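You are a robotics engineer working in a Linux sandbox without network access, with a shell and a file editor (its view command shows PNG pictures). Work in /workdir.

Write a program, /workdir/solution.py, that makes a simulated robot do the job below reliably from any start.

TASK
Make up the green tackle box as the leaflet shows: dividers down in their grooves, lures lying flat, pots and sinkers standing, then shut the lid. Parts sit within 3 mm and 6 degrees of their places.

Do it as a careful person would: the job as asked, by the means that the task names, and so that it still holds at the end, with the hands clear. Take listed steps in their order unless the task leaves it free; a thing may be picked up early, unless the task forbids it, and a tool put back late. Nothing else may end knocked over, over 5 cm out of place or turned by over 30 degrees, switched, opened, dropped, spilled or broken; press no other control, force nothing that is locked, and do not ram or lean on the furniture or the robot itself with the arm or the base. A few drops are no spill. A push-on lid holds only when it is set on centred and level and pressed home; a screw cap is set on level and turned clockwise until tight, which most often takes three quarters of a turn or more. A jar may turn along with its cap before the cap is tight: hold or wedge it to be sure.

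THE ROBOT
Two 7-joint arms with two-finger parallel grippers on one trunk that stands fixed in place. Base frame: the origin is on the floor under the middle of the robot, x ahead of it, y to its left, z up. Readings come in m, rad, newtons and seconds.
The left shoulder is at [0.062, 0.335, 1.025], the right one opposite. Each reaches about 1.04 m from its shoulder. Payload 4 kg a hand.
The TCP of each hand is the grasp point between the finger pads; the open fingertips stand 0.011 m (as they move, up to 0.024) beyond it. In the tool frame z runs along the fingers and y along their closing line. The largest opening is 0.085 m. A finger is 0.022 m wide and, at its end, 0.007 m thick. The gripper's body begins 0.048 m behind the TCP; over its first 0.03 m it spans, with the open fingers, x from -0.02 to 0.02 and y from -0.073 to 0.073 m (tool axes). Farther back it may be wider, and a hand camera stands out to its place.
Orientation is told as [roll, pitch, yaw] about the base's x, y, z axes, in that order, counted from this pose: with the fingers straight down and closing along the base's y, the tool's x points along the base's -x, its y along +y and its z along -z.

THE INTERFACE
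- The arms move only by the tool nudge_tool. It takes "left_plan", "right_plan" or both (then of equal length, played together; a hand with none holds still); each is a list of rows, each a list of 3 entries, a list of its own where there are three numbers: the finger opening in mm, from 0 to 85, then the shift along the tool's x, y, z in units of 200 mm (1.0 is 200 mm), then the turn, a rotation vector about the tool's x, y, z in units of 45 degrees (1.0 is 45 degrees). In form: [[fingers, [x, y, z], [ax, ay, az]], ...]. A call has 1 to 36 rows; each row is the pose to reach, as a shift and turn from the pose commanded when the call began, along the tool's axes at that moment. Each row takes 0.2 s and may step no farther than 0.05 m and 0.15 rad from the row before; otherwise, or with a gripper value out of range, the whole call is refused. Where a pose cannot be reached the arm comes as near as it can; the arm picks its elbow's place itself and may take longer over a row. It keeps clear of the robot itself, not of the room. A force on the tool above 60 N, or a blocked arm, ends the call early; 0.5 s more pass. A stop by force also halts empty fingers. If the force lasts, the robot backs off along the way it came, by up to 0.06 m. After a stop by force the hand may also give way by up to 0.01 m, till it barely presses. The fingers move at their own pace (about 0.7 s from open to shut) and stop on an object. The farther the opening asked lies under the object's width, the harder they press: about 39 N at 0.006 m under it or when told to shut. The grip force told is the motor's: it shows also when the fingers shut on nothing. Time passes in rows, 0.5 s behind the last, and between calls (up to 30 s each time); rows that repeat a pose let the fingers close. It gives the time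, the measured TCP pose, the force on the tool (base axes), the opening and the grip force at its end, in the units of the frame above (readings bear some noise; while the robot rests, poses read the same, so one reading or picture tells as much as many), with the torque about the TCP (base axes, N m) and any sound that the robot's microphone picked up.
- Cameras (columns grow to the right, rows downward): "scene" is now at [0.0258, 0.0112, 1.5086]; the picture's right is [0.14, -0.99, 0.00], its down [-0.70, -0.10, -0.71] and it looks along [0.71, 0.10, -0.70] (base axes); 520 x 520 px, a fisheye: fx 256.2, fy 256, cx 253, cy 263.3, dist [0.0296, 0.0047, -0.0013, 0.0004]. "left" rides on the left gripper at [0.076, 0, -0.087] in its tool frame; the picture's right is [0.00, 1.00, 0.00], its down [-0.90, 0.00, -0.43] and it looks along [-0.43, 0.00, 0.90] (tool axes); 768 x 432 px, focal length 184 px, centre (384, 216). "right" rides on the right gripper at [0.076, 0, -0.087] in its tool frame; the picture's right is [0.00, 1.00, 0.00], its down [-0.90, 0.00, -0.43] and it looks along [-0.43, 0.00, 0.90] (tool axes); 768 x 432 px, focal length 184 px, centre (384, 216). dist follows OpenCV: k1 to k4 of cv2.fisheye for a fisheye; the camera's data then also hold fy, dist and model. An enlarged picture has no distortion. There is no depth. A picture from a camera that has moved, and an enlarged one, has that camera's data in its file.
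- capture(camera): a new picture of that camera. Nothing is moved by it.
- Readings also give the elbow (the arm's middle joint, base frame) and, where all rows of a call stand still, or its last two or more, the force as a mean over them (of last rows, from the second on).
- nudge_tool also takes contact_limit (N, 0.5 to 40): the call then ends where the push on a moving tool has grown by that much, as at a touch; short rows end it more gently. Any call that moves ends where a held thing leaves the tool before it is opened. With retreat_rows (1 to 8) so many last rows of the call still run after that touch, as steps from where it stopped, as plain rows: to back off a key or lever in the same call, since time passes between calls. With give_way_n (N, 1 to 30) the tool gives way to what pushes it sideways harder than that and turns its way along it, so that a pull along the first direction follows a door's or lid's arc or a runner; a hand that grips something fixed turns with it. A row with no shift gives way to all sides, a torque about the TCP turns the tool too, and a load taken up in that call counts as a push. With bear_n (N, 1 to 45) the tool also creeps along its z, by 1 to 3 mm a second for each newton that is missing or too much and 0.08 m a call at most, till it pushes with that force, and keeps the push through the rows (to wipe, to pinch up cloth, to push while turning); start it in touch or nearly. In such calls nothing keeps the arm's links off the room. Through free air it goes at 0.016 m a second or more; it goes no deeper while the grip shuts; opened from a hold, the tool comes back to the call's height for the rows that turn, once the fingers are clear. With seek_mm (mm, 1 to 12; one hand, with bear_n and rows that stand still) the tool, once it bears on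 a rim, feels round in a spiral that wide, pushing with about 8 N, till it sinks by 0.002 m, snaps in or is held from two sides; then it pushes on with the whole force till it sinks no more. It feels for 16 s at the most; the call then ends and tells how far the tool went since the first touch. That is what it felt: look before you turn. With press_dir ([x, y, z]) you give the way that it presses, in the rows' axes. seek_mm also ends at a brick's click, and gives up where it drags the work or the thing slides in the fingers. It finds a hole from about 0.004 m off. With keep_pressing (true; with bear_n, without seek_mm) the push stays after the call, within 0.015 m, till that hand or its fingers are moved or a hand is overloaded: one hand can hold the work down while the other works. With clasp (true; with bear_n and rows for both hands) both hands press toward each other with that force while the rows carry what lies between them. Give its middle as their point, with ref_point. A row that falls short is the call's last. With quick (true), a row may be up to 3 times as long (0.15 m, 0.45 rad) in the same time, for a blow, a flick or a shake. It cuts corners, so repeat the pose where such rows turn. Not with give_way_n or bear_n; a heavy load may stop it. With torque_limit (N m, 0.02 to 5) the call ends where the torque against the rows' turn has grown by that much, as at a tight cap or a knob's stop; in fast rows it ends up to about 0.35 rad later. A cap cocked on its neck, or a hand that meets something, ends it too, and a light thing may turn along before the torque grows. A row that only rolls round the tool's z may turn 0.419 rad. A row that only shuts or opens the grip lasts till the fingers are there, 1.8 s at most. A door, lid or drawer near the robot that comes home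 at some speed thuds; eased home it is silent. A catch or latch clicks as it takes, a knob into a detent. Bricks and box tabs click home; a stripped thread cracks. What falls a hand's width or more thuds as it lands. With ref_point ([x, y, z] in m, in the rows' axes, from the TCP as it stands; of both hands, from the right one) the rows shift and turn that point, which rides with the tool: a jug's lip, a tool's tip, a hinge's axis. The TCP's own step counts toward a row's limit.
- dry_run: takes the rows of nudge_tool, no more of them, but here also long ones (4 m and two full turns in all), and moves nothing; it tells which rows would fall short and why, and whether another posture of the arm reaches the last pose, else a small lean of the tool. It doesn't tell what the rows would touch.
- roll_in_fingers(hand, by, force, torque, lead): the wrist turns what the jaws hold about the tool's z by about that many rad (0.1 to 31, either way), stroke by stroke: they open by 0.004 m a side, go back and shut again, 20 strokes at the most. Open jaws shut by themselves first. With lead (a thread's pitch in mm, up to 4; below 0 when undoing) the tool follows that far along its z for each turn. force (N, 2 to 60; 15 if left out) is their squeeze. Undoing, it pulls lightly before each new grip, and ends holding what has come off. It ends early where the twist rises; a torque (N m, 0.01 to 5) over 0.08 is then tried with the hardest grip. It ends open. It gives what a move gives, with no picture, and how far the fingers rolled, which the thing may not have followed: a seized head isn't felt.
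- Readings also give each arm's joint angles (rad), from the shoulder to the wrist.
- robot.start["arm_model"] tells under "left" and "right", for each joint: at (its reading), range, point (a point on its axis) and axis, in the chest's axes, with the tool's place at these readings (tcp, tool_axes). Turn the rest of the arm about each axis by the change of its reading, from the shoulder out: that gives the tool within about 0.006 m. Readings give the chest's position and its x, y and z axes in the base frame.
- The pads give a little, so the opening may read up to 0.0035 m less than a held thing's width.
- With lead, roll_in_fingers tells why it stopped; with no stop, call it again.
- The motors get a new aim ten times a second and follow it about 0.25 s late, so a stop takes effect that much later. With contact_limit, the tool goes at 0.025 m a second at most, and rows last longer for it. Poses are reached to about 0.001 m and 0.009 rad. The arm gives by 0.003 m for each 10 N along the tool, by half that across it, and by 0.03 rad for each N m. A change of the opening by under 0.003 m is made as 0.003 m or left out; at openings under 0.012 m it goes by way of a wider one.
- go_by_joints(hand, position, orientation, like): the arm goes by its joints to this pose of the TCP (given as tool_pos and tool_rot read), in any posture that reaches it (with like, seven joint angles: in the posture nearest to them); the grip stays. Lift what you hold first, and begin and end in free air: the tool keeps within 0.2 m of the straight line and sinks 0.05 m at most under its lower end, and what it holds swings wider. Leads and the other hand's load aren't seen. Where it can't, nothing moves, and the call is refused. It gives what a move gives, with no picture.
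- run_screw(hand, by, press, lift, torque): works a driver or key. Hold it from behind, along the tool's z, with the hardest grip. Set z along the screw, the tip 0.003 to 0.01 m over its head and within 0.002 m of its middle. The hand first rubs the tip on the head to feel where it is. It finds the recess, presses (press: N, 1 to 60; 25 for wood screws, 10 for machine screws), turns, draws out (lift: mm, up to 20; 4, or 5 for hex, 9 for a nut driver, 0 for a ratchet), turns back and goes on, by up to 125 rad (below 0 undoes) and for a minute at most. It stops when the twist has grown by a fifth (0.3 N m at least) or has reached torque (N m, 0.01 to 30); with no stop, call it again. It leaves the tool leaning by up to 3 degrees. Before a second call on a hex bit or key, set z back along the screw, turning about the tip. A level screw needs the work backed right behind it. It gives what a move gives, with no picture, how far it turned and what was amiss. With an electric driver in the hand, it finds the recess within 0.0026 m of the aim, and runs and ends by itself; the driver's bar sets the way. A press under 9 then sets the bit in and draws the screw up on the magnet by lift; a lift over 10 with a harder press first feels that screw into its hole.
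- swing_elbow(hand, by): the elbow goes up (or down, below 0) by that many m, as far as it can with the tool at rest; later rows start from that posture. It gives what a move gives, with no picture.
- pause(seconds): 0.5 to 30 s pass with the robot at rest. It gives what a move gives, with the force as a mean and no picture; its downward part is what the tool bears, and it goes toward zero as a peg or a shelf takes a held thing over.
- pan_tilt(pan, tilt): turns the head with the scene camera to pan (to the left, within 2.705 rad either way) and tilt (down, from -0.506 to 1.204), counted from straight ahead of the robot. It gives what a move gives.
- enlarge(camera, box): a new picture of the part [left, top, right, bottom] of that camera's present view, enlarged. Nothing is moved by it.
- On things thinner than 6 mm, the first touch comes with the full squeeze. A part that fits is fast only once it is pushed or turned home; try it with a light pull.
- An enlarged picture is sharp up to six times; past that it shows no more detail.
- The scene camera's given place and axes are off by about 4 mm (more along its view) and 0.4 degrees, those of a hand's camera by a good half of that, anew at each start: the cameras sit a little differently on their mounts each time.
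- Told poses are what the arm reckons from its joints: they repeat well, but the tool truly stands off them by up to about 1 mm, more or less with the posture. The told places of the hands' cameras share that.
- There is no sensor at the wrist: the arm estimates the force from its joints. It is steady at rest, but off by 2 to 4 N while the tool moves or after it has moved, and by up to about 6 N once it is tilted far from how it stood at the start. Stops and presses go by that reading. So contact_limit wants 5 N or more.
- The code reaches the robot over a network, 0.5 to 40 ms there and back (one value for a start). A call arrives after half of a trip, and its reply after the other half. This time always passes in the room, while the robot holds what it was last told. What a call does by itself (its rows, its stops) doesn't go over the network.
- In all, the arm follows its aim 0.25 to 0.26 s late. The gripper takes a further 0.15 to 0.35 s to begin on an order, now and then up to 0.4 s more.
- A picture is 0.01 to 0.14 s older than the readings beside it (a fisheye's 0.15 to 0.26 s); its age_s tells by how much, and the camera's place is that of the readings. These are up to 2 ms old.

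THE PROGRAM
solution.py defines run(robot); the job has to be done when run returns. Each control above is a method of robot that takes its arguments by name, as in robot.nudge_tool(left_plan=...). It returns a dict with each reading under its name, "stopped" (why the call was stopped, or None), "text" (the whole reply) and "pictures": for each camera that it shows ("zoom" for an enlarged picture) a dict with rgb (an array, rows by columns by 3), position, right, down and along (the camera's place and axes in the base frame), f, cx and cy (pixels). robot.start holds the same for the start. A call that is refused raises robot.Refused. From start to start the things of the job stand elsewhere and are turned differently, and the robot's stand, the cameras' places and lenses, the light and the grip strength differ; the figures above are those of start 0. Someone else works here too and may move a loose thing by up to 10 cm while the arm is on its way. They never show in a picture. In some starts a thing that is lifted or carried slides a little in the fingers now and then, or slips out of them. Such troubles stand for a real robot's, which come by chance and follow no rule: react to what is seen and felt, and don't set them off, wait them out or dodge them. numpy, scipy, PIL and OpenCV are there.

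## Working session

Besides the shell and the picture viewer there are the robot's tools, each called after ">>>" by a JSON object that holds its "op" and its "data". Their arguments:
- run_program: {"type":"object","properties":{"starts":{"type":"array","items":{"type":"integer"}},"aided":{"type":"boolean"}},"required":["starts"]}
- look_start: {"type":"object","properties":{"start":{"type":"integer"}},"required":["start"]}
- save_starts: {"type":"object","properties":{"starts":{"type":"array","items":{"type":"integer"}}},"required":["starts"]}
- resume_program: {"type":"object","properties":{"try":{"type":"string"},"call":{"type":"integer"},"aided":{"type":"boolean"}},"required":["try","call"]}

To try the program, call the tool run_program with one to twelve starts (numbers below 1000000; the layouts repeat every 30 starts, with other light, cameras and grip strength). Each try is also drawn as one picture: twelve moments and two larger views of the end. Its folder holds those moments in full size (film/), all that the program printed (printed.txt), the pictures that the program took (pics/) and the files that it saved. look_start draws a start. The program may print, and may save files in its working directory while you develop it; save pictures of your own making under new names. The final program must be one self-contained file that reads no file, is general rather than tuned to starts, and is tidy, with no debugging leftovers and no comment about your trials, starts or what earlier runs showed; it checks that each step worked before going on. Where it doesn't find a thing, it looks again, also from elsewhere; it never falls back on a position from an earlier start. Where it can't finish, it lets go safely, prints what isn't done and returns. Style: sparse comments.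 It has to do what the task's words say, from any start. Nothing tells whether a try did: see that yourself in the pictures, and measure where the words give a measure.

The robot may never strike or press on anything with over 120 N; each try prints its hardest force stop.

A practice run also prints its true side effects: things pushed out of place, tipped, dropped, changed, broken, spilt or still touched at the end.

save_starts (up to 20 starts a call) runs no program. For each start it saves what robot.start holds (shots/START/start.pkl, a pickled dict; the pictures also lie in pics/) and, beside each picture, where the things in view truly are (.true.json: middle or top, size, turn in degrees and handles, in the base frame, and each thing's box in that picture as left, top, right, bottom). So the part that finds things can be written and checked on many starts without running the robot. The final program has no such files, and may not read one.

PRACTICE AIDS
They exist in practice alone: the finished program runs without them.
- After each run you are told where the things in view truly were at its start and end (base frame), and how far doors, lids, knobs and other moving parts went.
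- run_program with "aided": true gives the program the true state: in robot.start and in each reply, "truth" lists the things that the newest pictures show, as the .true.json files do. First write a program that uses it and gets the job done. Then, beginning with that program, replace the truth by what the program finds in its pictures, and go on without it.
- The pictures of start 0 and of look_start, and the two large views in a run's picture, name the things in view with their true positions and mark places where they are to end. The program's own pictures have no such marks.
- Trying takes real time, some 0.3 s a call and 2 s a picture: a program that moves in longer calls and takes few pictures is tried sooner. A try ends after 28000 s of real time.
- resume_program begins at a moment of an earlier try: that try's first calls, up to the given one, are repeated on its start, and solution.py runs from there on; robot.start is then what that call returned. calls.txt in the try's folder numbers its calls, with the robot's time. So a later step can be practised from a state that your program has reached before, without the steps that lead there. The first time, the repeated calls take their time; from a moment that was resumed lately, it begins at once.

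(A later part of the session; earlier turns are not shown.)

```bash
cd /workdir && cat src/cc_find.py src/cd_stray.py
```

```text
# ---------------------------------------------------------------- finding things

def patches(mask, least, most):
    """Middle, long axis' heading and cells of each patch whose area lies between so many square mm."""
    labels, _ = ndimage.label(mask)
    found = []
    for number, window in enumerate(ndimage.find_objects(labels), 1):
        cells = np.argwhere(labels[window] == number) + [window[0].start, window[1].start]
        if least <= len(cells) * (Map.STEP / MM) ** 2 <= most:
            axis = np.linalg.eigh(np.cov(cells.T))[1][:, 1]
            found.append((cells.mean(0), np.arctan2(axis[1], axis[0]), cells))
    return found


def tidied(mask, close=0, opened=0):
    """The mask with gaps closed, then thin parts removed; sizes in mm."""
    mask = mask.astype(np.uint8)
    for operation, size in ((cv2.MORPH_CLOSE, close), (cv2.MORPH_OPEN, opened)):
        size = 2 * int(size * MM / Map.STEP / 2) + 1
        mask = cv2.morphologyEx(mask, operation, cv2.getStructuringElement(cv2.MORPH_ELLIPSE, (size, size)))
    return mask > 0


class Colours:
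    """Lightness, chroma and hue of a picture, told against the table's own grey."""

    def __init__(self, colours, window=25):
        self.light = colours.mean(2)
        red, yellow = colours[..., 0] - colours[..., 1:].mean(2), 0.866 * (colours[..., 1] - colours[..., 2])
        self.chroma, self.hue = np.hypot(red, yellow), np.arctan2(yellow, red) / DEG
        small = np.clip(128 + 100 * self.light[::2, ::2], 0, 255).astype(np.uint8)
        self.local = self.light - (cv2.resize(cv2.medianBlur(small, window), self.light.shape[::-1]) - 128.0) / 100

    def coloured(self, low, high, least):
        return ((self.hue - low) % 360 < high - low) & (self.chroma > least)

    def evidence(self, kind):
        if kind is SINKER:
            return (self.local < -0.13) & (self.chroma < 0.25)
        if kind is POPPER:
            return (self.local > 0.2) & (self.chroma < 0.14) & (self.light > 0.25) | self.coloured(*RED.hue, 0.3)
        if kind is DIVIDER:
            return self.coloured(*kind.hue, 0.1) & (self.chroma < 0.45) & (self.light > 0.1)
        return self.coloured(*kind.hue, 0.2 if kind.round else 0.3)


class Scan(Map, Colours):
    """A map of the table top, on which what has been found is covered."""

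    def __init__(self, views):
        Map.__init__(self, views, TABLE, (0.12, -0.76), (1.0, 0.70))
        self.views, self.eye, self.free = views, views[0].eye, self.seen.copy()
        middle = self.seen & (np.abs(self.points[..., 0] - 0.52) < 0.13) & (np.abs(self.points[..., 1] + 0.05) < 0.45)
        Colours.__init__(self, self.log - np.median(self.log[middle], axis=0))

    def shadow(self, points, grow=0):
        """The cells that a convex body hides from the camera."""
        drop = np.maximum(self.eye[2] - points[:, 2:], 0.02)
        cells = self.index(self.eye + (points - self.eye) * (self.eye[2] - self.z) / drop)
        ring = cv2.convexHull(np.rint(cells[:, ::-1]).astype(np.int32))
        mask = cv2.fillConvexPoly(np.zeros(self.seen.shape, np.uint8), ring, 1)
        return cv2.polylines(mask, [ring], True, 1, 1 + int(2 * grow * MM / self.STEP)) > 0

    def cover(self, blocks, grow):
        for b in blocks:
            self.free &= ~self.shadow(ends(b), grow)

    def lifted(self, index, height):
        """The place of something that high which shows at this cell."""
        place = self.place(index)
        return place + (self.eye[:2] - place) * height / (self.eye[2] - self.z)

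    def best_view(self, place):
        return min(self.views, key=lambda v: np.abs(v.project(place) / v.rgb.shape[1::-1] - 0.5).max())

    def sights(self, T, shape):
        return [(self.best_view(T[:3, 3]), shape)]

    def table_edges(self):
        """The x of the table's front edge and the y of the wall at its left."""
        light = cv2.GaussianBlur(self.light, (0, 0), 1)
        (i0, j0), (i1, j1) = self.index([[0.47, -0.45], [0.62, 0.42]]).astype(int)
        ahead = np.quantile(light[4:i0, j0:j1] - light[:i0 - 4, j0:j1], 0.3, axis=1)
        beside = np.quantile(light[i0:i1, j1:], 0.3, axis=0)
        front = np.flatnonzero(ahead > 0.45 * ahead.max()).max(initial=0)
        wall = np.append(np.flatnonzero(beside > 0.2), len(beside))[0]
        return self.place((front + 2, j1 + wall))

    def cards(self):
        """Poses of the two leaflets that stand on the table, each at the middle of its foot."""
        light = cv2.GaussianBlur(self.light, (0, 0), 1)
        behind = np.roll(light, -3, 0)
        plain = (self.chroma < 0.14) & (light < 0.25) & (np.abs(self.local) < 0.25)
        foot = np.clip((behind - np.roll(light, 2, 0) - 0.03) / 0.1, 0, 1) * (behind > 0.03)
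        foot *= np.roll(ndimage.uniform_filter1d(plain.astype(np.float32), 16, axis=0), 12, 0) ** 2
        foot = np.where(self.seen, ndimage.maximum_filter1d(foot, 3, axis=0) * self.free, 0.3).astype(np.float32)
        foot[:int(self.index([0.55, 0])[0])] = 0
        width, slopes, scores = int(CARD_SIZE[0] * MM / self.STEP), np.arange(-0.24, 0.24, 0.008), []
        window = np.concatenate([np.full(40, -0.25 / 40), np.full(width, 1 / width), np.full(40, -0.25 / 40)])
        for slope in slopes:
            lean = np.float32([[1, 0, 0], [slope, 1, -slope * foot.shape[1] / 2]])
            level = cv2.warpAffine(foot, lean, foot.shape[::-1], flags=cv2.INTER_LINEAR | cv2.WARP_INVERSE_MAP)
            scores.append(cv2.filter2D(level, -1, window[None], borderType=cv2.BORDER_CONSTANT)[::2, ::4])
        scores, found = np.array(scores), []
        while len(found) < 2 and scores.max() > 0.25:
            k, row, column = np.array(np.unravel_index(scores.argmax(), scores.shape)) * [1, 2, 4]
            scores[:, :, max(0, (column - width) // 4):(column + width) // 4] = 0
            T = flat_pose(*self.place((row + slopes[k] * (column - foot.shape[1] / 2), column)), -np.arctan(slopes[k]))
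            found.append(fit(T, [(view, CARD_SHAPE) for view in self.views],
                             shifts(6 * MM, X) + shifts(40 * MM, T[:3, 1]) + turns(1.5 * DEG, Z))[0])
        return found

    def box(self, before):
        """Pose and lid angle of the box, looked for also where it was before; None for both if it isn't seen."""
        green, guesses, found = self.coloured(100, 150, 0.11) & self.free, [] if before is None else [before], []
        for gaps in (12, 36):
            for _, _, cells in patches(tidied(green, gaps, 30), 15000, 80000):
                middle, sides, angle = cv2.minAreaRect(cells.astype(np.float32))
                guesses += [flat_pose(*self.lifted(middle, 17 * MM), (angle + 90 * quarter) * DEG)
                            for quarter in ((0, 2) if sides[0] > sides[1] else (1, 3))]
        for T in guesses:
            T, quality = fit(T, [(view, BOX_SHAPE) for view in self.views], shifts(22 * MM, X, Y) + turns(9 * DEG, Z))
            opened, seen = find_lid(T, self.views, np.array([3, 95, 107, 119, 131, 143]) * DEG)
            stayed = before is not None and apart(T, before)[1] < 1
            found.append((quality + seen + 0.2 * stayed * (quality + seen > 0.6), T, opened))
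        quality, T, opened = max(found, key=lambda f: f[0], default=(0, None, None))
        return (T, opened) if quality > 0.6 else (None, None)

    def rack(self):
        """The rack's pose, or None."""
        wood = tidied(self.coloured(5, 65, 0.15) & self.free, 12, 16)
        found = [(None, 0.3)]
        for middle, heading, cells in patches(wood, 4000, 20000):
            T = flat_pose(*self.lifted(middle, 12 * MM), heading)
            found.append(fit(T, self.sights(T, RACK_SHAPE), shifts(25 * MM, T[:3, 0]) + shifts(12 * MM, T[:3, 1])
                             + turns(8 * DEG, Z)))
        return max(found, key=lambda f: f[1])[0]

    def things(self, kind, count, doubts=()):
        """The likeliest things of a kind; each is then covered, so that it isn't found twice."""
        marked = self.evidence(kind) & self.free
        least, most, opened = {"divider": (600, 2600, 9), "lure": (200, 2600, 5), "pot": (50, 1300, 2.5),
                               "sinker": (50, 900, 5)}[kind.form]
        found = []
        for middle, heading, cells in patches(tidied(marked, 5, opened), least, most) if count else ():
            poses = [] if kind is DIVIDER else [flat_pose(*self.lifted(middle, kind.height * 0.6), heading + a)
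                                                 for a in ((0,) if kind.round else (0, np.pi))]
            if kind.fallen is not None:
                poses += [flat_pose(*self.lifted(middle, kind.width / 2 * MM), heading + a * DEG) @ kind.fallen
                          for a in (range(0, 360, 90) if kind.round else (90,))]
            tried = []
            for T in poses:
                thing = Thing(kind, T)
                thing.T, thing.quality = refit(thing, [self.best_view(thing.place)], 12 * MM, 25 * DEG)
                inside = self.shadow(apply(thing.T, kind.shape[0][0]))
                overlap = (marked & inside).sum() / max((inside & self.free).sum(), 0.4 * inside.sum(), len(cells))
                thing.quality *= min(1, 0.35 + overlap) * (1 if thing.upright or not kind.round else 0.85)
                tried.append(thing)
            found.append(max(tried, key=lambda thing: thing.quality))
        kept = []
        for thing in sorted(found, key=lambda thing: -thing.quality):
            others = [other.place for other in kept] + [other.place for other in doubts if other.kind is kind]
            if len(kept) < count and thing.quality > 0.25 and all(np.linalg.norm(thing.place - p) > 0.02 for p in others):
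                kept.append(thing)
                self.free &= ~self.shadow(apply(thing.T, kind.cloud), 5)
        return kept


def refit(thing, views, reach, spin, blockers=(), rise=0):
    """Fits a thing that rests on something level; where that fits badly, from starts all round as well."""
    kind, T = thing.kind, thing.T
    across = unit(T[:3, 1] * [1, 1, 0] + 1e-6 * Y)
    sights = [(view, kind.shape) for view in views]

    def attempt(T, along):
        moves = shifts(along, np.cross(across, Z)) + shifts(min(reach, 0.01), across) + (shifts(rise, Z) if rise else [])
        return fit(T, sights, moves + ([] if kind.round and thing.upright else turns(spin, Z)), blockers)

    found = [attempt(T, min(reach, 0.01))]
    if reach > 0.015 and found[0][1] < 0.72:
        found += [attempt(shifted(T, way * distance), 7 * MM) for distance, step in ((0.5 * reach, 60), (0.9 * reach, 36))
                  for way in spun(pose(), step)[:, :3, 0]]
    T, quality = max(found, key=lambda f: f[1])
    if kind.form == "lure" and reach > 0.015 and quality < 0.72:
        found += [attempt(start, 0.028) for start in spun(T, 180)]
    return max(found, key=lambda f: f[1])


def share_in_view(thing, views, blockers):
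    seen, whole = (sum(len(outline(thing.T, thing.kind.shape, view, b)[0]) for view in views) for b in (blockers, ()))
    return seen / max(whole, 1)


def find_roll(lure, view):
    """How far a lure is rolled about its length, told by its eye; None if the eye doesn't show."""
    kind, rolls = lure.kind, np.arange(-70, 70, 0.5) * DEG
    eye = lathe([(0.5, 0), (2.05, 0)]) + [0.355 * np.ptp(kind.cloud[:, 0]), 0.7 * MM, 0.54 * kind.height]
    eyes = eye + np.outer(np.arange(-4.5, 4.6, 0.25), X)[:, None] * MM
    pixels = view.project(apply(lure.T, eyes @ turn(-np.outer(rolls, X))[:, None] + kind.middle))
    colours = view.sample(pixels.reshape(-1, len(eye), 2)) @ np.float32([0.6, 0.6, -0.2])
    pupil, ring = colours[:, :36], colours[:, 36:]
    score = (ring.mean(1) - ring.std(1) - pupil.mean(1) - pupil.std(1)).reshape(len(rolls), -1).max(1)
    weight = np.maximum(score - 0.75 * score.max(), 0) * (np.abs(rolls - rolls[score.argmax()]) < 8 * DEG)
    return np.average(rolls, weights=weight) if score.max() > 0.2 else None


def speckles(lure, view, screens):
    """The fine pattern on a lure's upper side, laid out flat; zero where it is hidden."""
    along, angle = np.meshgrid(np.linspace(-0.3, 0.27, 130), np.linspace(-1, 1, 80))
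    radius = np.interp(along, *LURE_PROFILE.T[::-1]) / 2
    points = np.dstack([along, radius * np.sin(angle), radius * np.cos(angle)]) * np.ptp(lure.kind.cloud, axis=0)
    points = apply(lure.T, points + lure.kind.middle)
    light = view.sample(view.project(points)).mean(2)
    fine = np.clip(cv2.GaussianBlur(light, (0, 0), 0.8) - cv2.GaussianBlur(light, (0, 0), 3), -0.03, 0.03)
    blocked = hidden(view.eye, points.reshape(-1, 3), np.vstack([view.blockers, screens])).reshape(light.shape)
    return fine * ~ndimage.binary_dilation(blocked, iterations=4)


def likeness(known, pattern):
    part = known[18:-18, 8:-8]
    return cv2.matchTemplate(pattern, part, cv2.TM_CCORR_NORMED).max() if min(np.mean(a != 0) for a in (part, pattern)) > 0.4 else 0


def find_lid(box, views, angles):
    """The lid's angle, and the share of its outline seen there."""
    T, quality = max((fit(lid_pose(box, angle), [(view, LID_SHAPE) for view in views],
                          turns(7 * DEG, box[:3, 0]) + shifts(MM, X, Y)) for angle in angles), key=lambda f: f[1])
    local = inverse(box) @ T
    angle = np.arctan2(local[1, 2], local[1, 1])
    return LID_STOP if abs(angle - LID_STOP) < 4 * DEG else angle, quality


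# ---------------------------------------------------------------- finding what has fallen

class Sight:
    """A hand's view at half size, with the depth of everything that is known to be in it."""

    def __init__(self, view, world):
        self.view, self.log, self.marks = view, view.log[::2, ::2], []
        size = self.log.shape[:2]
        pixels = grid(*map(np.arange, size))[:, ::-1].reshape(size + (2,)) * 2
        self.rays = np.dstack([(pixels - view.centre) / view.f, np.ones(size)]) @ view.camera[:3, :3].T
        lid = lid_pose(world.box, world.lid)
        table, box, rack = map(self.render, (world.floors()[:1], placed(world.box, BOX_BODY), world.rack_body()))
        covers = [placed(thing.T, thing.kind.body) for thing in world.things()] + [view.blockers, placed(lid, LID_OPAQUE)]
        cover = ndimage.minimum_filter(self.render(np.vstack(covers + [placed(card, CARD_BODY[0]) for card in world.cards])), 5)
        self.depth = np.min([table, box, rack, cover], axis=0)
        self.covered = cover <= self.depth
        self.in_box, self.on_rack = box < 9, ndimage.binary_dilation(rack < 9, iterations=2)
        self.veiled = self.render(placed(lid, LID_BODY)) < self.depth
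        self.bare = ~(self.covered | self.in_box | self.on_rack | self.veiled)

    def render(self, blocks):
        depth = np.full(self.rays.shape[:2], 9, np.float32)
        for b in blocks:
            pixels = np.clip(self.view.project(ends(b)) / 2, 0, 1000).astype(int)
            window = np.s_[pixels[:, 1].min():pixels[:, 1].max() + 2, pixels[:, 0].min():pixels[:, 0].max() + 2]
            rays = self.rays[window]
            depth[window] = np.minimum(depth[window], depths(self.view.eye, rays.reshape(-1, 3), b[None]).reshape(rays.shape[:2]))
        return depth

    def evidence(self, kind, grey):
        """One mask for each of the kind's patterns."""
        c, wide = Colours(self.log - grey, int(self.view.f / 22) * 2 + 1), int(self.view.f / 130) + 1
        green = c.chroma * np.cos((c.hue - 150) * DEG)
        dull = green < (0.4 * np.median(green[self.in_box]) if self.in_box.any() else 0)
        metal = (ndimage.binary_erosion(self.in_box) & dull
                 | ~ndimage.binary_dilation(self.in_box, iterations=2 * wide) & (np.abs(c.local) > 0.15)) & (c.chroma < 0.13)
        tan = c.coloured(38, 80, 0.1) & (c.chroma < 0.55)
        if kind is SINKER:
            brass = c.coloured(0, 65, 0.14)
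            large = ndimage.binary_dilation(ndimage.binary_erosion(brass, iterations=wide), iterations=2 * wide)
            return [metal, ndimage.binary_dilation(brass & ~large)]
        if kind is DIVIDER:
            return [tan]
        if kind is POPPER:
            return [(c.light > 0.2) & (c.local > 0.08) & (c.chroma < 0.16), ndimage.binary_fill_holes(c.coloured(*RED.hue, 0.25))]
        vivid = ndimage.binary_fill_holes(c.coloured(*kind.hue, np.where(self.veiled, 0.15, 0.3 if kind.round else 0.45)))
        return [vivid] + {RED: [c.coloured(60, 110, 0.1) & (c.local > 0.15)], YELLOW: [metal], BLUE: [tan]}.get(kind, [])

    def mark(self, kind, grey):
        """Maps how much each pixel speaks for a kind, or against it. Glare tells nothing."""
        doubtful = self.covered | self.on_rack & (kind in (CRANK, YELLOW))
        glare = self.log.min(2) > np.log(180)
        for marked in map(ndimage.binary_closing, self.evidence(kind, grey)):
            inward = ndimage.distance_transform_edt(marked) - ndimage.distance_transform_edt(~marked)
            marks = np.clip(0.2 + inward * 200 / self.view.f, glare - 1.0, np.where(doubtful, 0.1, 1))
            self.marks.append(marks.astype(np.float32))

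    def votes(self, points, pattern=0):
        """The marks at points (sets, points, 3), and which of the points nothing known hides."""
        pixels = (self.view.project(points) / 2).astype(np.float32)
        depth = cv2.remap(self.depth, pixels, None, cv2.INTER_NEAREST)
        seen = ((points - self.view.eye) @ self.view.camera[:3, 2] < depth + MM) & (depth > 0)
        return cv2.remap(self.marks[pattern], pixels, None, cv2.INTER_LINEAR), seen


@functools.cache
def skin(kind, count=200):
    """Points spread evenly over a part, their normals, and the area of each in square mm."""
    hull, random = ConvexHull(kind.cloud), np.random.default_rng(0)
    triangles = kind.cloud[hull.simplices]
    areas = np.linalg.norm(np.cross(*(triangles[:, 1:] - triangles[:, :1]).transpose(1, 0, 2)), axis=1)
    chosen = random.choice(len(areas), 30 * count, p=areas / areas.sum())
    points, normals = (random.dirichlet([1, 1, 1], len(chosen))[:, None] @ triangles[chosen])[:, 0], hull.equations[chosen, :3]
    raised, spread, gaps = points + 3 * MM * normals, [], np.full(len(points), np.inf)
    for _ in range(count):
        spread.append(gaps.argmax())
        gaps = np.minimum(gaps, np.linalg.norm(raised - raised[spread[-1]], axis=1))
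    return points[spread], normals[spread], hull.area / MM ** 2 / count


def patterns(kind):
    """The pieces of skin that show each of a part's colours."""
    points, normals, area = skin(kind)
    x, _, z = points.T / MM
    groups = [(x < 20, 1), (x > 22, 1)] if kind is POPPER else [(z > 19, 1), (z < 19, 0.3)] if kind.form == "pot" else [(z > -1, 1)]
    ring = (np.tile(25 * MM * Z, (6, 1)), np.vstack([np.eye(3), -np.eye(3)]), 25)
    return [(points[group], normals[group], area * weight) for group, weight in groups] + [ring] * (kind is SINKER)


def support(kind, poses, sights, fixed):
    """The area by which the pictures speak for each pose, and its share of all that would show.

    A pose that floats or sticks in something counts less. A sinker's sides mirror the box, and don't count.
    """
    total, whole, turned = 0, 1, poses[:, :3, :3].transpose(0, 2, 1)
    for number, (points, normals, area) in enumerate(patterns(kind)):
        points, normals = points @ turned + poses[:, None, :3, 3], normals @ turned
        for sight in sights:
            marks, seen = sight.votes(points, number)
            toward = unit(sight.view.eye - poses[:, :3, 3])[..., None]
            shown = area * seen * np.maximum(normals @ toward, 0)[..., 0]
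            if kind is SINKER and not number:
                shown *= (normals @ (toward + Z[:, None]))[..., 0] > 1.2
            total, whole = total + (marks * shown).sum(1), whole + shown.sum(1)
    gaps = outside(skin(kind)[0][:60] @ turned + poses[:, None, :3, 3], fixed).min(2, initial=0.03) / MM
    total -= whole * (0.03 * np.maximum(-gaps - 0.5, 0).sum(1).clip(0, 25) + 0.04 * np.maximum(gaps.min(1) - 3, 0))
    return total / len(sights), total / whole


def climb(kind, poses, sights, fixed, free, random):
    """The best supported pose near any of the poses; unless it is free, it only moves on the level."""
    for size in (7, 4.5, 3, 2, 1.3, 0.8):
        best = poses[np.argsort(-support(kind, poses, sights, fixed)[0])[:16]]
        poses = best[random.integers(len(best), size=400)] @ pose(kind.middle)
        steps = size * MM * random.normal(size=(400, 6)) * random.uniform(size=(400, 1)) * [1, 1, free, free, free, 1]
        poses[:, :3, :3] = turn(steps[:, 3:] / np.linalg.norm(kind.cloud[0] - kind.middle)) @ poses[:, :3, :3]
        poses[:, :3, 3] += steps[:, :3]
        poses = np.vstack([best, poses @ pose(-kind.middle)])
    return poses[support(kind, poses, sights, fixed)[0].argmax()]


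def clumps(sights, place, reach):
    """Groups of points round a place at which the pictures agree on one of the colours; the largest of each."""
    axes = [np.arange(-reach, reach, 3 * MM)] * 2 + [np.arange(2, 62, 3) * MM]
    points = (grid(*axes) + [*place[:2], TABLE]).reshape(len(axes[0]), -1, 3)
    for pattern, most in zip(range(len(sights[0].marks)), (4, 2)):
        votes = np.array([marks * seen for marks, seen in (sight.votes(points, pattern) for sight in sights)])
        agreed = (votes > 0.5).sum(0) - (votes < -0.5).sum(0) >= 2
        labels = ndimage.label(agreed.reshape([len(axis) for axis in axes]), np.ones((3, 3, 3)))[0].reshape(agreed.shape)
        sizes = np.bincount(labels[agreed], minlength=1)
        yield from (points[labels == label] for label in np.argsort(-sizes)[:most] if sizes[label] >= 4)


def scattered(kind, clump, rest, floor, random):
    """Many poses in a clump: at rest on the floor, or, with no rest given, lying anyhow."""
    spots = clump[random.integers(len(clump), size=1500)] + random.normal(size=(1500, 3)) * 5 * MM
    poses = np.tile(np.eye(4), (len(spots), 1, 1))
    if rest is None:
        poses[:, :3, :3], poses[:, :3, 3] = Rotation.random(len(spots), random).as_matrix(), spots
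        return poses @ pose(-kind.middle)
    poses[:, :3, :3], poses[:, :3, 3] = turn(np.outer(random.uniform(0, 7, len(spots)), Z)), spots * [1, 1, 0] + floor * Z
    return poses @ rest


def polish(kind, T, views, screens):
    """Fits the outline of a thing that lies anyhow, from a pose that is nearly right."""
    axes = T[:3, {"divider": [0, 1, 2], "lure": [1, 2]}.get(kind.form, [0, 1])].T
    swings = [np.concatenate([np.cross(axis, -T[:3, :3] @ kind.middle), axis]) * 6 * DEG for axis in axes]
    return fit(T, [(view, kind.shape) for view in views], shifts(2 * MM, X, Y, Z) + swings, screens)


def readings(kind, clump, sights, world):
    """The ways in which a part may lie in a clump, each with the price of believing it."""
    middle, random = clump.mean(0), np.random.default_rng(0)
    views, screens, floor = [sight.view for sight in sights], [world.screens()], world.floor_under(middle)
    fixed = np.vstack([world.floors(), world.parts()])
    fixed = fixed[outside(middle, fixed) < (0.03 if kind.round else 0.06)]
    for rest, price in kind.rests + [(None, 0.1 if kind is DIVIDER else 0.17)]:
        free = rest is None
        T = climb(kind, scattered(kind, clump, rest, floor, random), sights, fixed, free, random)
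        trials = [T] if support(kind, T[None], sights, fixed)[1] > 0.1 else []
        if trials and kind is not DIVIDER and (kind.form == "lure" or abs(T[2, 2]) < 0.9):
            length, centre = T[:3, 2 if kind.round else 0], pose(apply(T, kind.middle))
            about = pose(rot=turn(np.pi * (unit(Z - length * length[2]) if free else Z)))
            trials.append(climb(kind, (centre @ about @ inverse(centre) @ T)[None], sights, fixed, free, random))
        for T in trials:
            T, quality = polish(kind, T, views, screens) if free else refit(Thing(kind, T), views, 2.5 * MM, 8 * DEG, screens)
            area, share = np.ravel(support(kind, T[None], sights, fixed))
            thing = Thing(kind, levelled(kind, T), quality, True)
            needless = free and kind is not DIVIDER and any(
                abs(thing.place[2] - floor - other.place[2]) < 4.5 * MM and abs(thing.tilt - other.tilt) < 16 * DEG
                for other in (Thing(kind, rest) for rest, _ in kind.rests))
            if quality > 0.42 and share > 0.12 and area > (35 if kind.round else 110):
                yield thing, area, price + 0.2 * needless - 0.4 * share


def levelled(kind, T):
    """A lure's outline hardly tells its roll, so it is taken to lie as flat as it can."""
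    rolls = [turn(X * a * DEG) for a in range(0, 360, 3)] * (kind.form == "lure")
    return max([T] + [T @ pose(kind.middle, R) @ pose(-kind.middle) for R in rolls], key=lambda T: T[2, 2])


def righted(divider, views, screens):
    """A divider's pose or the flipped one: whichever has the cut corners where the pictures show them."""
    def shown(T):
        T, _ = fit(T, [(view, DIVIDER.shape) for view in views], shifts(MM, X, Y, Z) + turns(2 * DEG, X, Y, Z), screens)
        return fit(T, [(view, DIVIDER.shape[2:]) for view in views], shifts(0.02 * MM, X), screens)[1]

    return max(divider.T, divider.T @ DIVIDER.flip, key=shown)


def standing_sinkers(views, place, reach, world):
    """Sinkers that stand in their cells. There they mirror the walls, and only their outline tells."""
    screens = [world.screens()]
    for seat in (world.seat(slot) for slot in world.due() if LEAFLET[slot][0] is SINKER):
        starts = [Thing(SINKER, shifted(seat, y * MM * seat[:3, 1])) for y in range(-18, 19, 6)]
        fits = [refit(start, views, 4 * MM, 0, screens) for start in starts if np.linalg.norm(start.place - place) < reach]
        sinker = Thing(SINKER, *max(fits, key=lambda f: f[1], default=(seat, 0)), sure=True)
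        if sinker.quality > 0.57 and share_in_view(sinker, views, screens) > 0.15 and all(
                np.linalg.norm(other.place - sinker.place) > 0.01 for other in world.things()):
            yield sinker


def locate(kind, views, place, reach, world):
    """The parts of a kind that may lie near a place, in whatever way they have fallen; the likeliest first."""
    if standing := list(standing_sinkers(views, place, reach, world)) if kind is SINKER else []:
        return sorted(standing, key=lambda thing: -thing.quality)
    sights, found = [Sight(view, world) for view in views], []
    grey = np.median(np.vstack([sight.log[sight.bare] for sight in sights] + [sights[0].log[0]]), axis=0)
    for sight in sights:
        sight.mark(kind, grey)
    for clump in clumps(sights, place, reach):
        found += readings(kind, clump, sights, world)

    def belief(thing, area, price):
        return thing.quality - price + 0.6 * area / max(a for other, a, _ in found if np.linalg.norm(other.place - thing.place) < 0.03)

    return [thing for thing, _, _ in sorted(found, key=lambda f: -belief(*f))]
```

```bash
cd /workdir && cat src/bb_things.py src/c_see.py src/d_rig.py
```

```text
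# ---------------------------------------------------------------- the things (sizes in mm)

# A shape is a list of convex pieces: points, and the mix of colours that drops across their outline.
ANY, BRIGHT, GREEN = np.zeros(3), np.ones(3) / 3, np.array([-0.5, 1.0, 0.0])
FLOOR, RIM, ROW, PITCH = 4.0, 34.0, 29.5, 24.0
HINGE = np.array([0, 62.5, 34.5]) * MM
LID_LENGTH, LID_STOP = 123.0, 125 * DEG
LURE_PROFILE = np.array([(0.1, -0.5), (0.6, -0.27), (0.92, -0.04), (1, 0.17), (0.88, 0.34), (0.56, 0.46), (0.14, 0.5)])


def corners(x, y, z):
    return grid(np.atleast_1d(x), np.atleast_1d(y), np.atleast_1d(z)) * MM


def lathe(profile):
    angle = np.arange(36) * 10 * DEG
    return np.vstack([np.stack([r * np.cos(angle), r * np.sin(angle), z + 0 * angle], 1) for r, z in profile]) * MM


def groove(number):
    return -120 + PITCH * number


WALLS = [((-123, 123), (-60.5, -57.5)), ((-123, 123), (57.5, 60.5)), ((-120, 120), (-1.5, 1.5)),
         ((-123, -120), (-57.5, 57.5)), ((120, 123), (-57.5, 57.5)), ((22.5, 25.5), (1.5, 57.5))]
BOX_SHAPE = [(corners(x, y, RIM), GREEN) for x, y in WALLS]
BOX_BODY = np.array([block((-123, 123), (-60, 60), (0, FLOOR))] + [block(x, y, (0, RIM)) for x, y in WALLS]
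                    + [block((groove(k) - 3.45, groove(k) + 3.45), y, (0, RIM))
                       for k in range(1, 10) for y in ((-57.5, -54.5), (-4.5, 4.5), (54.5, 57.5))])
BOX_OUTSIDE = block((-123, 123), (-61, 64), (0, RIM))
LID_FRAME = [((-123, -119), (-LID_LENGTH, -2)), ((119, 123), (-LID_LENGTH, -2)), ((-123, 123), (-LID_LENGTH, -119))]
LID_SHAPE = ([(corners(x, y, (-0.5, 2.5)), np.array([-1.0, 1.0, 0.0])) for x, y in LID_FRAME]
             + [(corners((-22, 22), (-132, -120), (-8, 3)), np.array([1.0, 0.0, -1.0]))])
LID_OPAQUE = np.array([block(x, y, (-0.5, 2.5)) for x, y in LID_FRAME] + [block((-22, 22), (-133, -118), (-9, 4))])
LID_BODY = np.array([block((-123, 123), (-60, 0), (-0.5, 3), 1), block((-122, 122), (1 - LID_LENGTH, -60), (-0.5, 3), 4),
                     block((-22, 22), (-133, -118), (-9, 4), 4)])
RACK_SLOTS = [pose((0.034 * (k - 2.5), 0, 6 * MM)) for k in range(6)]
RACK_SHAPE = [(corners((-98, 98), (-22, 22), (0, 16)), np.array([1.0, 0.0, -1.0]))]
RACK_BODY = np.array([block((-98, 98), (-22, 22), (0, 6))]
                     + [block(np.clip([x - 12, x + 12], -98, 98), (-22, 22), (0, 16)) for x in range(-102, 103, 34)])
CARD_SIZE, CARD_LEAN = (420, 300), pose(rot=turn(Y * 29 * DEG))
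CARD_SHAPE = [(apply(CARD_LEAN, corners(0, (-210, 210), (0, 300))), BRIGHT)]
CARD_BODY = np.vstack([placed(CARD_LEAN, block((0, 10), (-210, 210), (0, 300), 8)),
                       block((140, 200), (-210, 210), (0, 262), 8), block((70, 140), (-210, 210), (0, 125), 8)])


class Kind:
    """One sort of part. It stands on its origin; a lure's head is at +x, a divider is thin along x."""

    def __init__(self, name, form, shape, body, width, hue=None):
        self.name, self.form, self.shape, self.width, self.hue = name, form, shape, width, hue
        self.body = np.array(body)
        self.cloud = np.vstack([cloud for cloud, _ in shape])
        self.middle = (self.cloud.min(0) + self.cloud.max(0)) / 2
        self.height = self.cloud[:, 2].max()
        self.round = form in ("pot", "sinker")
        fall, axis = {"divider": (90, 1.25), "pot": (90, 14), "sinker": (101, 7.3), "lure": (0, 0)}[form]
        tipped = turn(Y * fall * DEG)
        self.fallen = pose(Z * axis * MM - tipped @ self.middle, tipped) if fall else None
        self.flip = pose(self.middle) @ pose(rot=turn(X * np.pi)) @ pose(-self.middle)
        self.rests = [(pose(), 0)] + [(self.fallen, 0.02)] * bool(fall) + [(self.flip, 0.05)] * (form == "pot")


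def divider():
    """Its two lower corners are cut, to lead it into the grooves."""
    tops = [corners((-1.25, 1.25), y, 29.5) for y in (-27.5, 27.5)]
    cuts = [np.vstack([corners((-1.25, 1.25), s * 25.2, 0), corners((-1.25, 1.25), s * 27.5, 2.3)]) for s in (-1, 1)]
    shape = [(np.vstack(tops), BRIGHT), (np.vstack(tops + cuts), ANY)] + [(piece, ANY) for piece in tops + cuts]
    return Kind("divider", "divider", shape, [block((-1.25, 1.25), (-27.5, 27.5), (0.5, 29.5))], 2.5, (25, 65))


def lure(name, length, width, height, cue, hue):
    cloud = lathe(LURE_PROFILE)[:, [2, 0, 1]] * [length + 1.5, width / 2, height / 2] + Z * (height / 2 - 0.2) * MM
    body = [block((-length / 2, 0), (-0.42 * width, 0.42 * width), (1, height - 1)),
            block((0, length / 2), (-width / 2, width / 2), (0.5, height))]
    return Kind(name, "lure", [(cloud, np.array(cue))], body, width, hue)


def pot(name, cue, hue):
    shape = [(lathe([(14, 19), (14, 25), (13.3, 26)]), np.array(cue)), (lathe([(12.6, 0), (13, 1), (13.2, 19), (14, 25)]), ANY)]
    body = [placed(T, block((-13.3, 13.3), (-7.4, 7.4), (0.5, 26)))[0] for T in spun(pose(), 120)]
    return Kind(name, "pot", shape, body, 28, hue)


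DIVIDER = divider()
SINKER = Kind("sinker", "sinker",
              [(lathe([(8, 0), (8, 7), (7.6, 11), (6.6, 16), (5.4, 19.5), (4.1, 22)]), ANY), (lathe([(4.1, 22)]), BRIGHT)],
              [block((-r, r), (-r, r), (0.5, top)) for r, top in ((7, 17), (4.6, 22.5), (2.4, 27))], 14)
POPPER = lure("white popper", 78, 22, 17, (1, 0, 0), None)
CRANK = lure("orange crank", 54, 24, 17, (0.8, 0, -0.5), (12, 64))
MINNOW = lure("green minnow", 78, 20, 16, (0, 0.8, -0.5), (58, 120))
RED = pot("red bead pot", (1, -1, 0), (-20, 14))
YELLOW = pot("yellow shot pot", (0.5, 0.5, -1), (42, 68))
BLUE = pot("blue swivel pot", (-1, 0, 1), (195, 240))
KINDS = (DIVIDER, POPPER, CRANK, MINNOW, RED, YELLOW, BLUE, SINKER)

# The leaflet: kind, row (+1 at the hinge) and the groove number at the part's middle.
LEAFLET = [(DIVIDER, 1, 4), (DIVIDER, 1, 8), (DIVIDER, 1, 9), (DIVIDER, -1, 1), (DIVIDER, -1, 3), (DIVIDER, -1, 6),
           (CRANK, -1, 4.5), (POPPER, -1, 8), (MINNOW, 1, 2),
           (YELLOW, 1, 5), (BLUE, 1, 7), (RED, -1, 2), (SINKER, 1, 8.5), (SINKER, 1, 9.53), (SINKER, -1, 0.47)]
STAGES = (range(6), range(6, 9), range(9, 15))


class Thing:
    """A part and its pose. It is sure once a hand's camera has seen it there.

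    A lure may be rolled off its flat (None until that is known), or flipped: not showing its upper side.
    """

    def __init__(self, kind, T, quality=0.0, sure=False):
        self.kind, self.T, self.quality, self.sure = kind, T, quality, sure
        self.rolled, self.flipped = None, False

    @property
    def place(self):
        return apply(self.T, self.kind.middle)

    @property
    def tilt(self):
        return np.arccos(np.clip(self.T[2, 2], -1, 1))

    @property
    def upright(self):
        return self.tilt < 2 * DEG

    @property
    def fit(self):
        """Whether it can go into its seat the way up it is."""
        return self.upright and not self.flipped

    def around(self, margin):
        """The corners of a box that holds it with a margin."""
        return apply(self.T, grid(*zip(self.kind.cloud.min(0) - margin, self.kind.cloud.max(0) + margin)))


def lid_pose(box, angle):
    return box @ pose(HINGE, turn(-X * angle))


# ---------------------------------------------------------------- pictures

class View:
    """A picture without distortion, and the camera that took it."""

    def __init__(self, picture, camera=None, blockers=()):
        self.rgb, self.blockers = picture["rgb"], np.reshape(blockers, (-1, 16))
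        self.f, self.centre = picture["f"], np.array([picture["cx"], picture["cy"]]) - 0.5
        if camera is None:
            camera = pose(picture["position"], np.array([picture[k] for k in ("right", "down", "along")]).T)
        self.camera = camera
        self.log = cv2.GaussianBlur(np.log(self.rgb.astype(np.float32) + 12), (0, 0), 0.8)

    @property
    def eye(self):
        return self.camera[:3, 3]

    def project(self, points):
        local = (points - self.eye) @ self.camera[:3, :3]
        return self.centre + self.f * local[..., :2] / np.maximum(local[..., 2:], 1e-3)

    def inside(self, pixels, border=2):
        return ((pixels > border) & (pixels < np.array(self.rgb.shape[1::-1]) - 1 - border)).all(-1)

    def sample(self, pixels):
        return cv2.remap(self.log, pixels.astype(np.float32), None, cv2.INTER_LINEAR,
                         borderMode=cv2.BORDER_REPLICATE)


class Map:
    """Pictures laid out flat on a level plane, in logarithmic colours; rows run along x."""

    STEP = 1.25 * MM

    def __init__(self, views, z, low=(0.12, -0.62), high=(1.0, 0.70)):
        self.low, self.z = np.array(low), z
        xs, ys = (np.arange(a, b, self.STEP) for a, b in zip(low, high))
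        self.points = grid(xs, ys, [z]).reshape(len(xs), len(ys), 3)
        self.log = np.zeros(self.points.shape, np.float32)
        total = np.zeros(self.points.shape[:2], np.float32)
        for view in views:
            pixels = view.project(self.points)
            edge = np.minimum(pixels, np.array(view.rgb.shape[1::-1]) - 1 - pixels).min(2)
            weight = np.clip(edge / 30, 0, 1) ** 2
            self.log += view.sample(pixels) * weight[..., None]
            total += weight
        self.seen = total > 0.005
        self.log /= np.maximum(total, 1e-6)[..., None]

    def place(self, index):
        return self.low + np.asarray(index) * self.STEP

    def index(self, place):
        return (np.asarray(place)[..., :2] - self.low) / self.STEP


def outline(T, shape, view, blockers=(), spacing=5.0):
    """Visible points on the outlines of a shape's convex pieces, their outward normals and cues."""
    found = []
    for cloud, cue in shape:
        points = apply(T, cloud)
        pixels = view.project(points)
        ring = cv2.convexHull(pixels.astype(np.float32), returnPoints=False)[:, 0]
        ring = np.append(ring, ring[0])
        sides = np.diff(pixels[ring], axis=0)
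        length = np.concatenate([[0], np.cumsum(np.linalg.norm(sides, axis=1))])
        count = int(np.clip(length[-1] / spacing, 16, 120))
        at = np.interp((np.arange(count) + 0.5) / count * length[-1], length, np.arange(len(ring)))
        k, part = np.minimum(at.astype(int), len(sides) - 1), at[:, None] % 1
        found.append(np.hstack([points[ring[k]] * (1 - part) + points[ring[k + 1]] * part,
                                unit(sides[k, ::-1] * [1, -1]), np.tile(cue, (count, 1))]))
    found = np.vstack(found)
    found = found[view.inside(view.project(found[:, :3]))]
    own = [placed(T, DIVIDER.body)] if shape is DIVIDER.shape else []
    found = found[~hidden(view.eye, found[:, :3], np.vstack([view.blockers, *blockers, *own]))]
    return found[:, :3], found[:, 3:5], found[:, 5:]


def edge_profiles(T, sights, moves, blockers, span):
    """Edge strength across the outline, and how far each move carries each outline point (pixels)."""
    parts = []
    for view, shape in sights:
        points, normals, cues = outline(T, shape, view, blockers)
        pixels = view.project(points)
        steps = moves[:, None, :3] + np.cross(moves[:, None, 3:], points - T[:3, 3])
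        J = ((view.project(points + 1e-3 * steps) - pixels) * normals).sum(2).T * 1e3
        parts.append((view, pixels, normals, cues, J))
    J = np.vstack([part[4] for part in parts])
    if len(J) < 8:
        return None, None
    half = int(min(np.linalg.norm(J, axis=1).max() * span * 1.3, 150)) + 6
    across = np.arange(-half - 1, half + 2)
    strengths = []
    for view, pixels, normals, cues, _ in parts:
        if len(pixels):
            colours = view.sample(pixels[:, None] + normals[:, None] * across[:, None])
            drop = colours[:, :-2] - colours[:, 2:]
            strengths.append(np.where(cues.any(1)[:, None], (drop * cues[:, None]).sum(2), np.abs(drop).mean(2)))
    return np.vstack(strengths), J


def fit(T, sights, moves, blockers=()):
    """Moves T, within about one of each of the moves, until each (view, shape) of sights agrees.

    A move is a shift and a turn about T's origin. Returns the pose and the share of its outline seen.
    """
    moves, random = np.array(moves, float), np.random.default_rng(0)
    total = np.zeros(len(moves))
    for span in (1.0, 0.25, 0, 0, 0):
        strength, J = edge_profiles(T, sights, moves, blockers, span)
        if strength is None:
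            return T, 0.0
        half, rows = strength.shape[1] // 2, np.arange(len(J))
        crest = strength >= ndimage.maximum_filter1d(strength, 3)
        score = np.maximum(strength - 0.015, 0) * crest
        score = score / (score + 0.04)
        if span:
            best, radius = np.zeros((1, len(moves))), span
            pace = np.median(np.linalg.norm(J, axis=1))
            while radius == span or radius * pace > 1.5:
                near = ndimage.maximum_filter1d(score, 2 * int(max(1, radius * pace / 7)) + 1)
                tries = best[random.integers(len(best), size=1500)]
                tries += radius * random.uniform(-1, 1, tries.shape)
                lines = best[0] + np.kron(np.eye(len(moves)), np.linspace(-span, span, 61)[:, None])
                tries = np.vstack([best, tries, lines])
                columns = np.clip(np.rint(tries @ J.T).astype(int) + half, 0, 2 * half)
                value = near[rows, columns].mean(1) - 0.01 * ((total + tries) ** 2).sum(1)
                best, radius = tries[np.argsort(-value)[:12]], radius / 2.5
            step = best[0]
        else:
            at = half - 3 + np.argmax(score[:, half - 3:half + 4] * np.hanning(13)[3:10], axis=1)
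            before, here, after = (strength[rows, at + k] for k in (-1, 0, 1))
            miss = at - half + np.clip((after - before) / np.maximum(4 * here - 2 * before - 2 * after, 1e-6), -0.5, 0.5)
            weight = score[rows, at] / (1 + (miss / 1.2) ** 2)
            step = np.linalg.solve((J.T * weight) @ J + 4 * np.eye(len(moves)), (J.T * weight) @ miss - 4 * total)
        total += step
        twist = step @ moves
        T = pose(T[:3, 3] + twist[:3], turn(twist[3:]) @ T[:3, :3])
    return T, float((score[rows, at] / (1 + (miss / 2.5) ** 4)).mean())


def shifts(size, *directions):
    return [np.concatenate([d * size, np.zeros(3)]) for d in directions]


def turns(size, *axes):
    return [np.concatenate([np.zeros(3), a * size]) for a in axes]


# ---------------------------------------------------------------- the robot

class Trouble(Exception):
    """A step didn't go as planned."""


class Blocked(Trouble):
    """The arm can't get to a posture."""


def finger_lines(opening):
    """Sharp edges of both fingers, in the tool's frame."""
    lines = np.array([[(11, 1.6, -33), (11, 1.6, -6)], [(11, 6.7, -32), (11, 6.7, -14)],
                      [(-11, 0.1, -28), (-11, 0.1, -7)], [(7.5, 9.2, -6.7), (7.5, 11, -6.7)],
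                      [(11, 0.6, -3), (11, 6, -3)]]) + [0, opening / 2, tip_depth(opening)]
    return [(line * [1, s, 1] * MM, ANY) for s in (-1, 1) for line in lines]


class Rig:
    """Moves the arms and takes pictures."""

    def __init__(self, robot):
        self.robot, self.now = robot, robot.start
        self.chains = {hand: Chain(robot.start, hand) for hand in HANDS}
        self.asked = {hand: min(85.0, self.width(hand)) for hand in HANDS}
        self.mounts = {hand: inverse(self.tool(hand)) @ View(robot.start["pictures"][hand]).camera for hand in HANDS}
        self.head = None

    def tool(self, hand):
        return pose(self.now[hand + "_tool_pos"],
                    Rotation.from_euler("xyz", self.now[hand + "_tool_rot"]).as_matrix() @ DOWN)

    def joints(self, hand):
        return np.array(self.now[hand + "_joint angles"])

    def width(self, hand):
        return self.now[hand + "_width"] / MM

    def follow(self, hand, poses, touch=None):
        """One row for each pose; tells whether it ended at a touch of so many newtons."""
        steps = inverse(self.tool(hand)) @ np.array(poses)
        rows = [[float(self.asked[hand]), (step[:3, 3] / 0.2).tolist(),
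                 (Rotation.from_matrix(step[:3, :3]).as_rotvec() / (45 * DEG)).tolist()] for step in steps]
        try:
            self.now = self.robot.nudge_tool(**{hand + "_plan": rows}, **({"contact_limit": touch} if touch else {}))
        except self.robot.Refused as refusal:
            raise Trouble(str(refusal))
        stopped = self.now["stopped"]
        if stopped and not (touch and "as was asked" in stopped):
            raise Trouble(stopped)
        return bool(stopped)

    def slide(self, hand, T, stride=0.02, touch=None):
        start = self.tool(hand)
        way, spin = T[:3, 3] - start[:3, 3], Rotation.from_matrix(T[:3, :3] @ start[:3, :3].T).as_rotvec()
        if np.linalg.norm(spin) > 40 * DEG:
            raise Trouble("the hand would have to turn too far")
        rows = int(min(36, 1 + max(np.linalg.norm(way) / stride, np.linalg.norm(spin) / 0.12)))
        return self.follow(hand, [pose(start[:3, 3] + way * s, turn(spin * s) @ start[:3, :3])
                                  for s in np.arange(1, rows + 1) / rows], touch)

    def nudge(self, hand, by, stride=0.02, touch=None):
        return self.slide(hand, shifted(self.tool(hand), by), stride, touch)

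    def approach(self, hand, T, stride=0.02):
        if self.slide(hand, T, stride, touch=10) or np.linalg.norm(self.now[hand + "_force"]) > 14:
            raise Trouble("something is in the fingers' way")

    def settle(self, hand, T, within=0.3 * MM):
        """Goes to T and works off what friction in the joints leaves over."""
        for _ in range(5):
            miss = apply(self.tool(hand), Z * 0.024) - apply(T, Z * 0.024)
            if np.linalg.norm(miss * [1, 1, 0.5]) < within and apart(self.tool(hand), T)[1] < 0.5 * DEG:
                return
            self.approach(hand, T)
        if apart(self.tool(hand), T)[0] > 2 * MM:
            raise Trouble("the arm falls short")

    def grip(self, hand, opening):
        self.asked[hand] = min(opening, 85)
        self.follow(hand, [self.tool(hand)])
        return self.width(hand)

    def swing(self, hand, q, halvings=3):
        T = self.chains[hand].forward(q)[0][0]
        try:
            self.now = self.robot.go_by_joints(
                hand=hand, position=T[:3, 3].tolist(), like=q.tolist(),
                orientation=Rotation.from_matrix(T[:3, :3] @ DOWN).as_euler("xyz").tolist())
        except self.robot.Refused as refusal:
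            if not halvings:
                raise Blocked(str(refusal))
            for stop in ((self.joints(hand) + q) / 2, q):
                self.swing(hand, stop, halvings - 1)
        if self.now["stopped"]:
            raise Blocked(self.now["stopped"])

    def look(self, hand, points):
        """The hand camera's picture of the part of its view that holds the points."""
        camera = self.tool(hand) @ self.mounts[hand]
        local = apply(inverse(camera), points)
        size = np.array([768, 432])
        pixels = np.clip(size / 2 + 183.5 * local[:, :2] / np.maximum(local[:, 2:], 0.01), 0, size)
        half = size * np.clip((np.ptp(pixels, axis=0) / size).max() / 2, 1 / 12, 0.49)
        middle = np.clip((pixels.min(0) + pixels.max(0)) / 2, half, size - half)
        reply = self.robot.enlarge(camera=hand, box=np.rint([middle - half, middle + half]).astype(int).ravel().tolist())
        return View(reply["pictures"]["zoom"], camera, placed(self.tool(hand), gripper(self.width(hand))))

    def calibrate(self, hand):
        """How well the hand's camera shows the fingers, and how it sits on its mount by that."""
        sights, mount = [], self.mounts[hand]
        for opening in (85, 20):
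            width = self.grip(hand, opening)
            view = self.look(hand, apply(self.tool(hand), corners((-11, 11), (-width / 2 - 22, width / 2 + 22), (-20, 30))))
            view.camera, view.blockers = mount, view.blockers[:0]
            sights.append((view, finger_lines(width)))
        moves = shifts(5 * MM, mount[:3, 0], mount[:3, 1]) + shifts(9 * MM, mount[:3, 2])
        fine = [move / 4 for move in moves] + turns(0.1 * DEG, X, Y) + turns(0.4 * DEG, Z)
        T, quality = max((fit(fit(pose(Z * start * MM), sights, moves)[0], sights, fine) for start in range(-12, 13, 3)),
                         key=lambda f: f[1])
        return quality, inverse(T) @ mount

    def overlook(self, place, half):
        """The scene camera's picture of what lies round a place."""
        if self.head is None:
            self.now = self.robot.pan_tilt(pan=0.0, tilt=0.9)
            self.head = self.robot.capture(camera="scene")["pictures"]["scene"]
        head = self.head
        x, y, z = (np.dot(place - head["position"], head[k]) for k in ("right", "down", "along"))
        angle = np.arctan2(np.hypot(x, y), z)
        middle = [head["cx"], head["cy"]] + unit(np.array([x, y])) * head["f"] * angle * (1 + head["dist"][0] * angle ** 2)
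        box = np.clip(np.rint([middle - half, middle + half]), 0, len(head["rgb"]))
        return View(self.robot.enlarge(camera="scene", box=box.astype(int).ravel().tolist())["pictures"]["zoom"])
```

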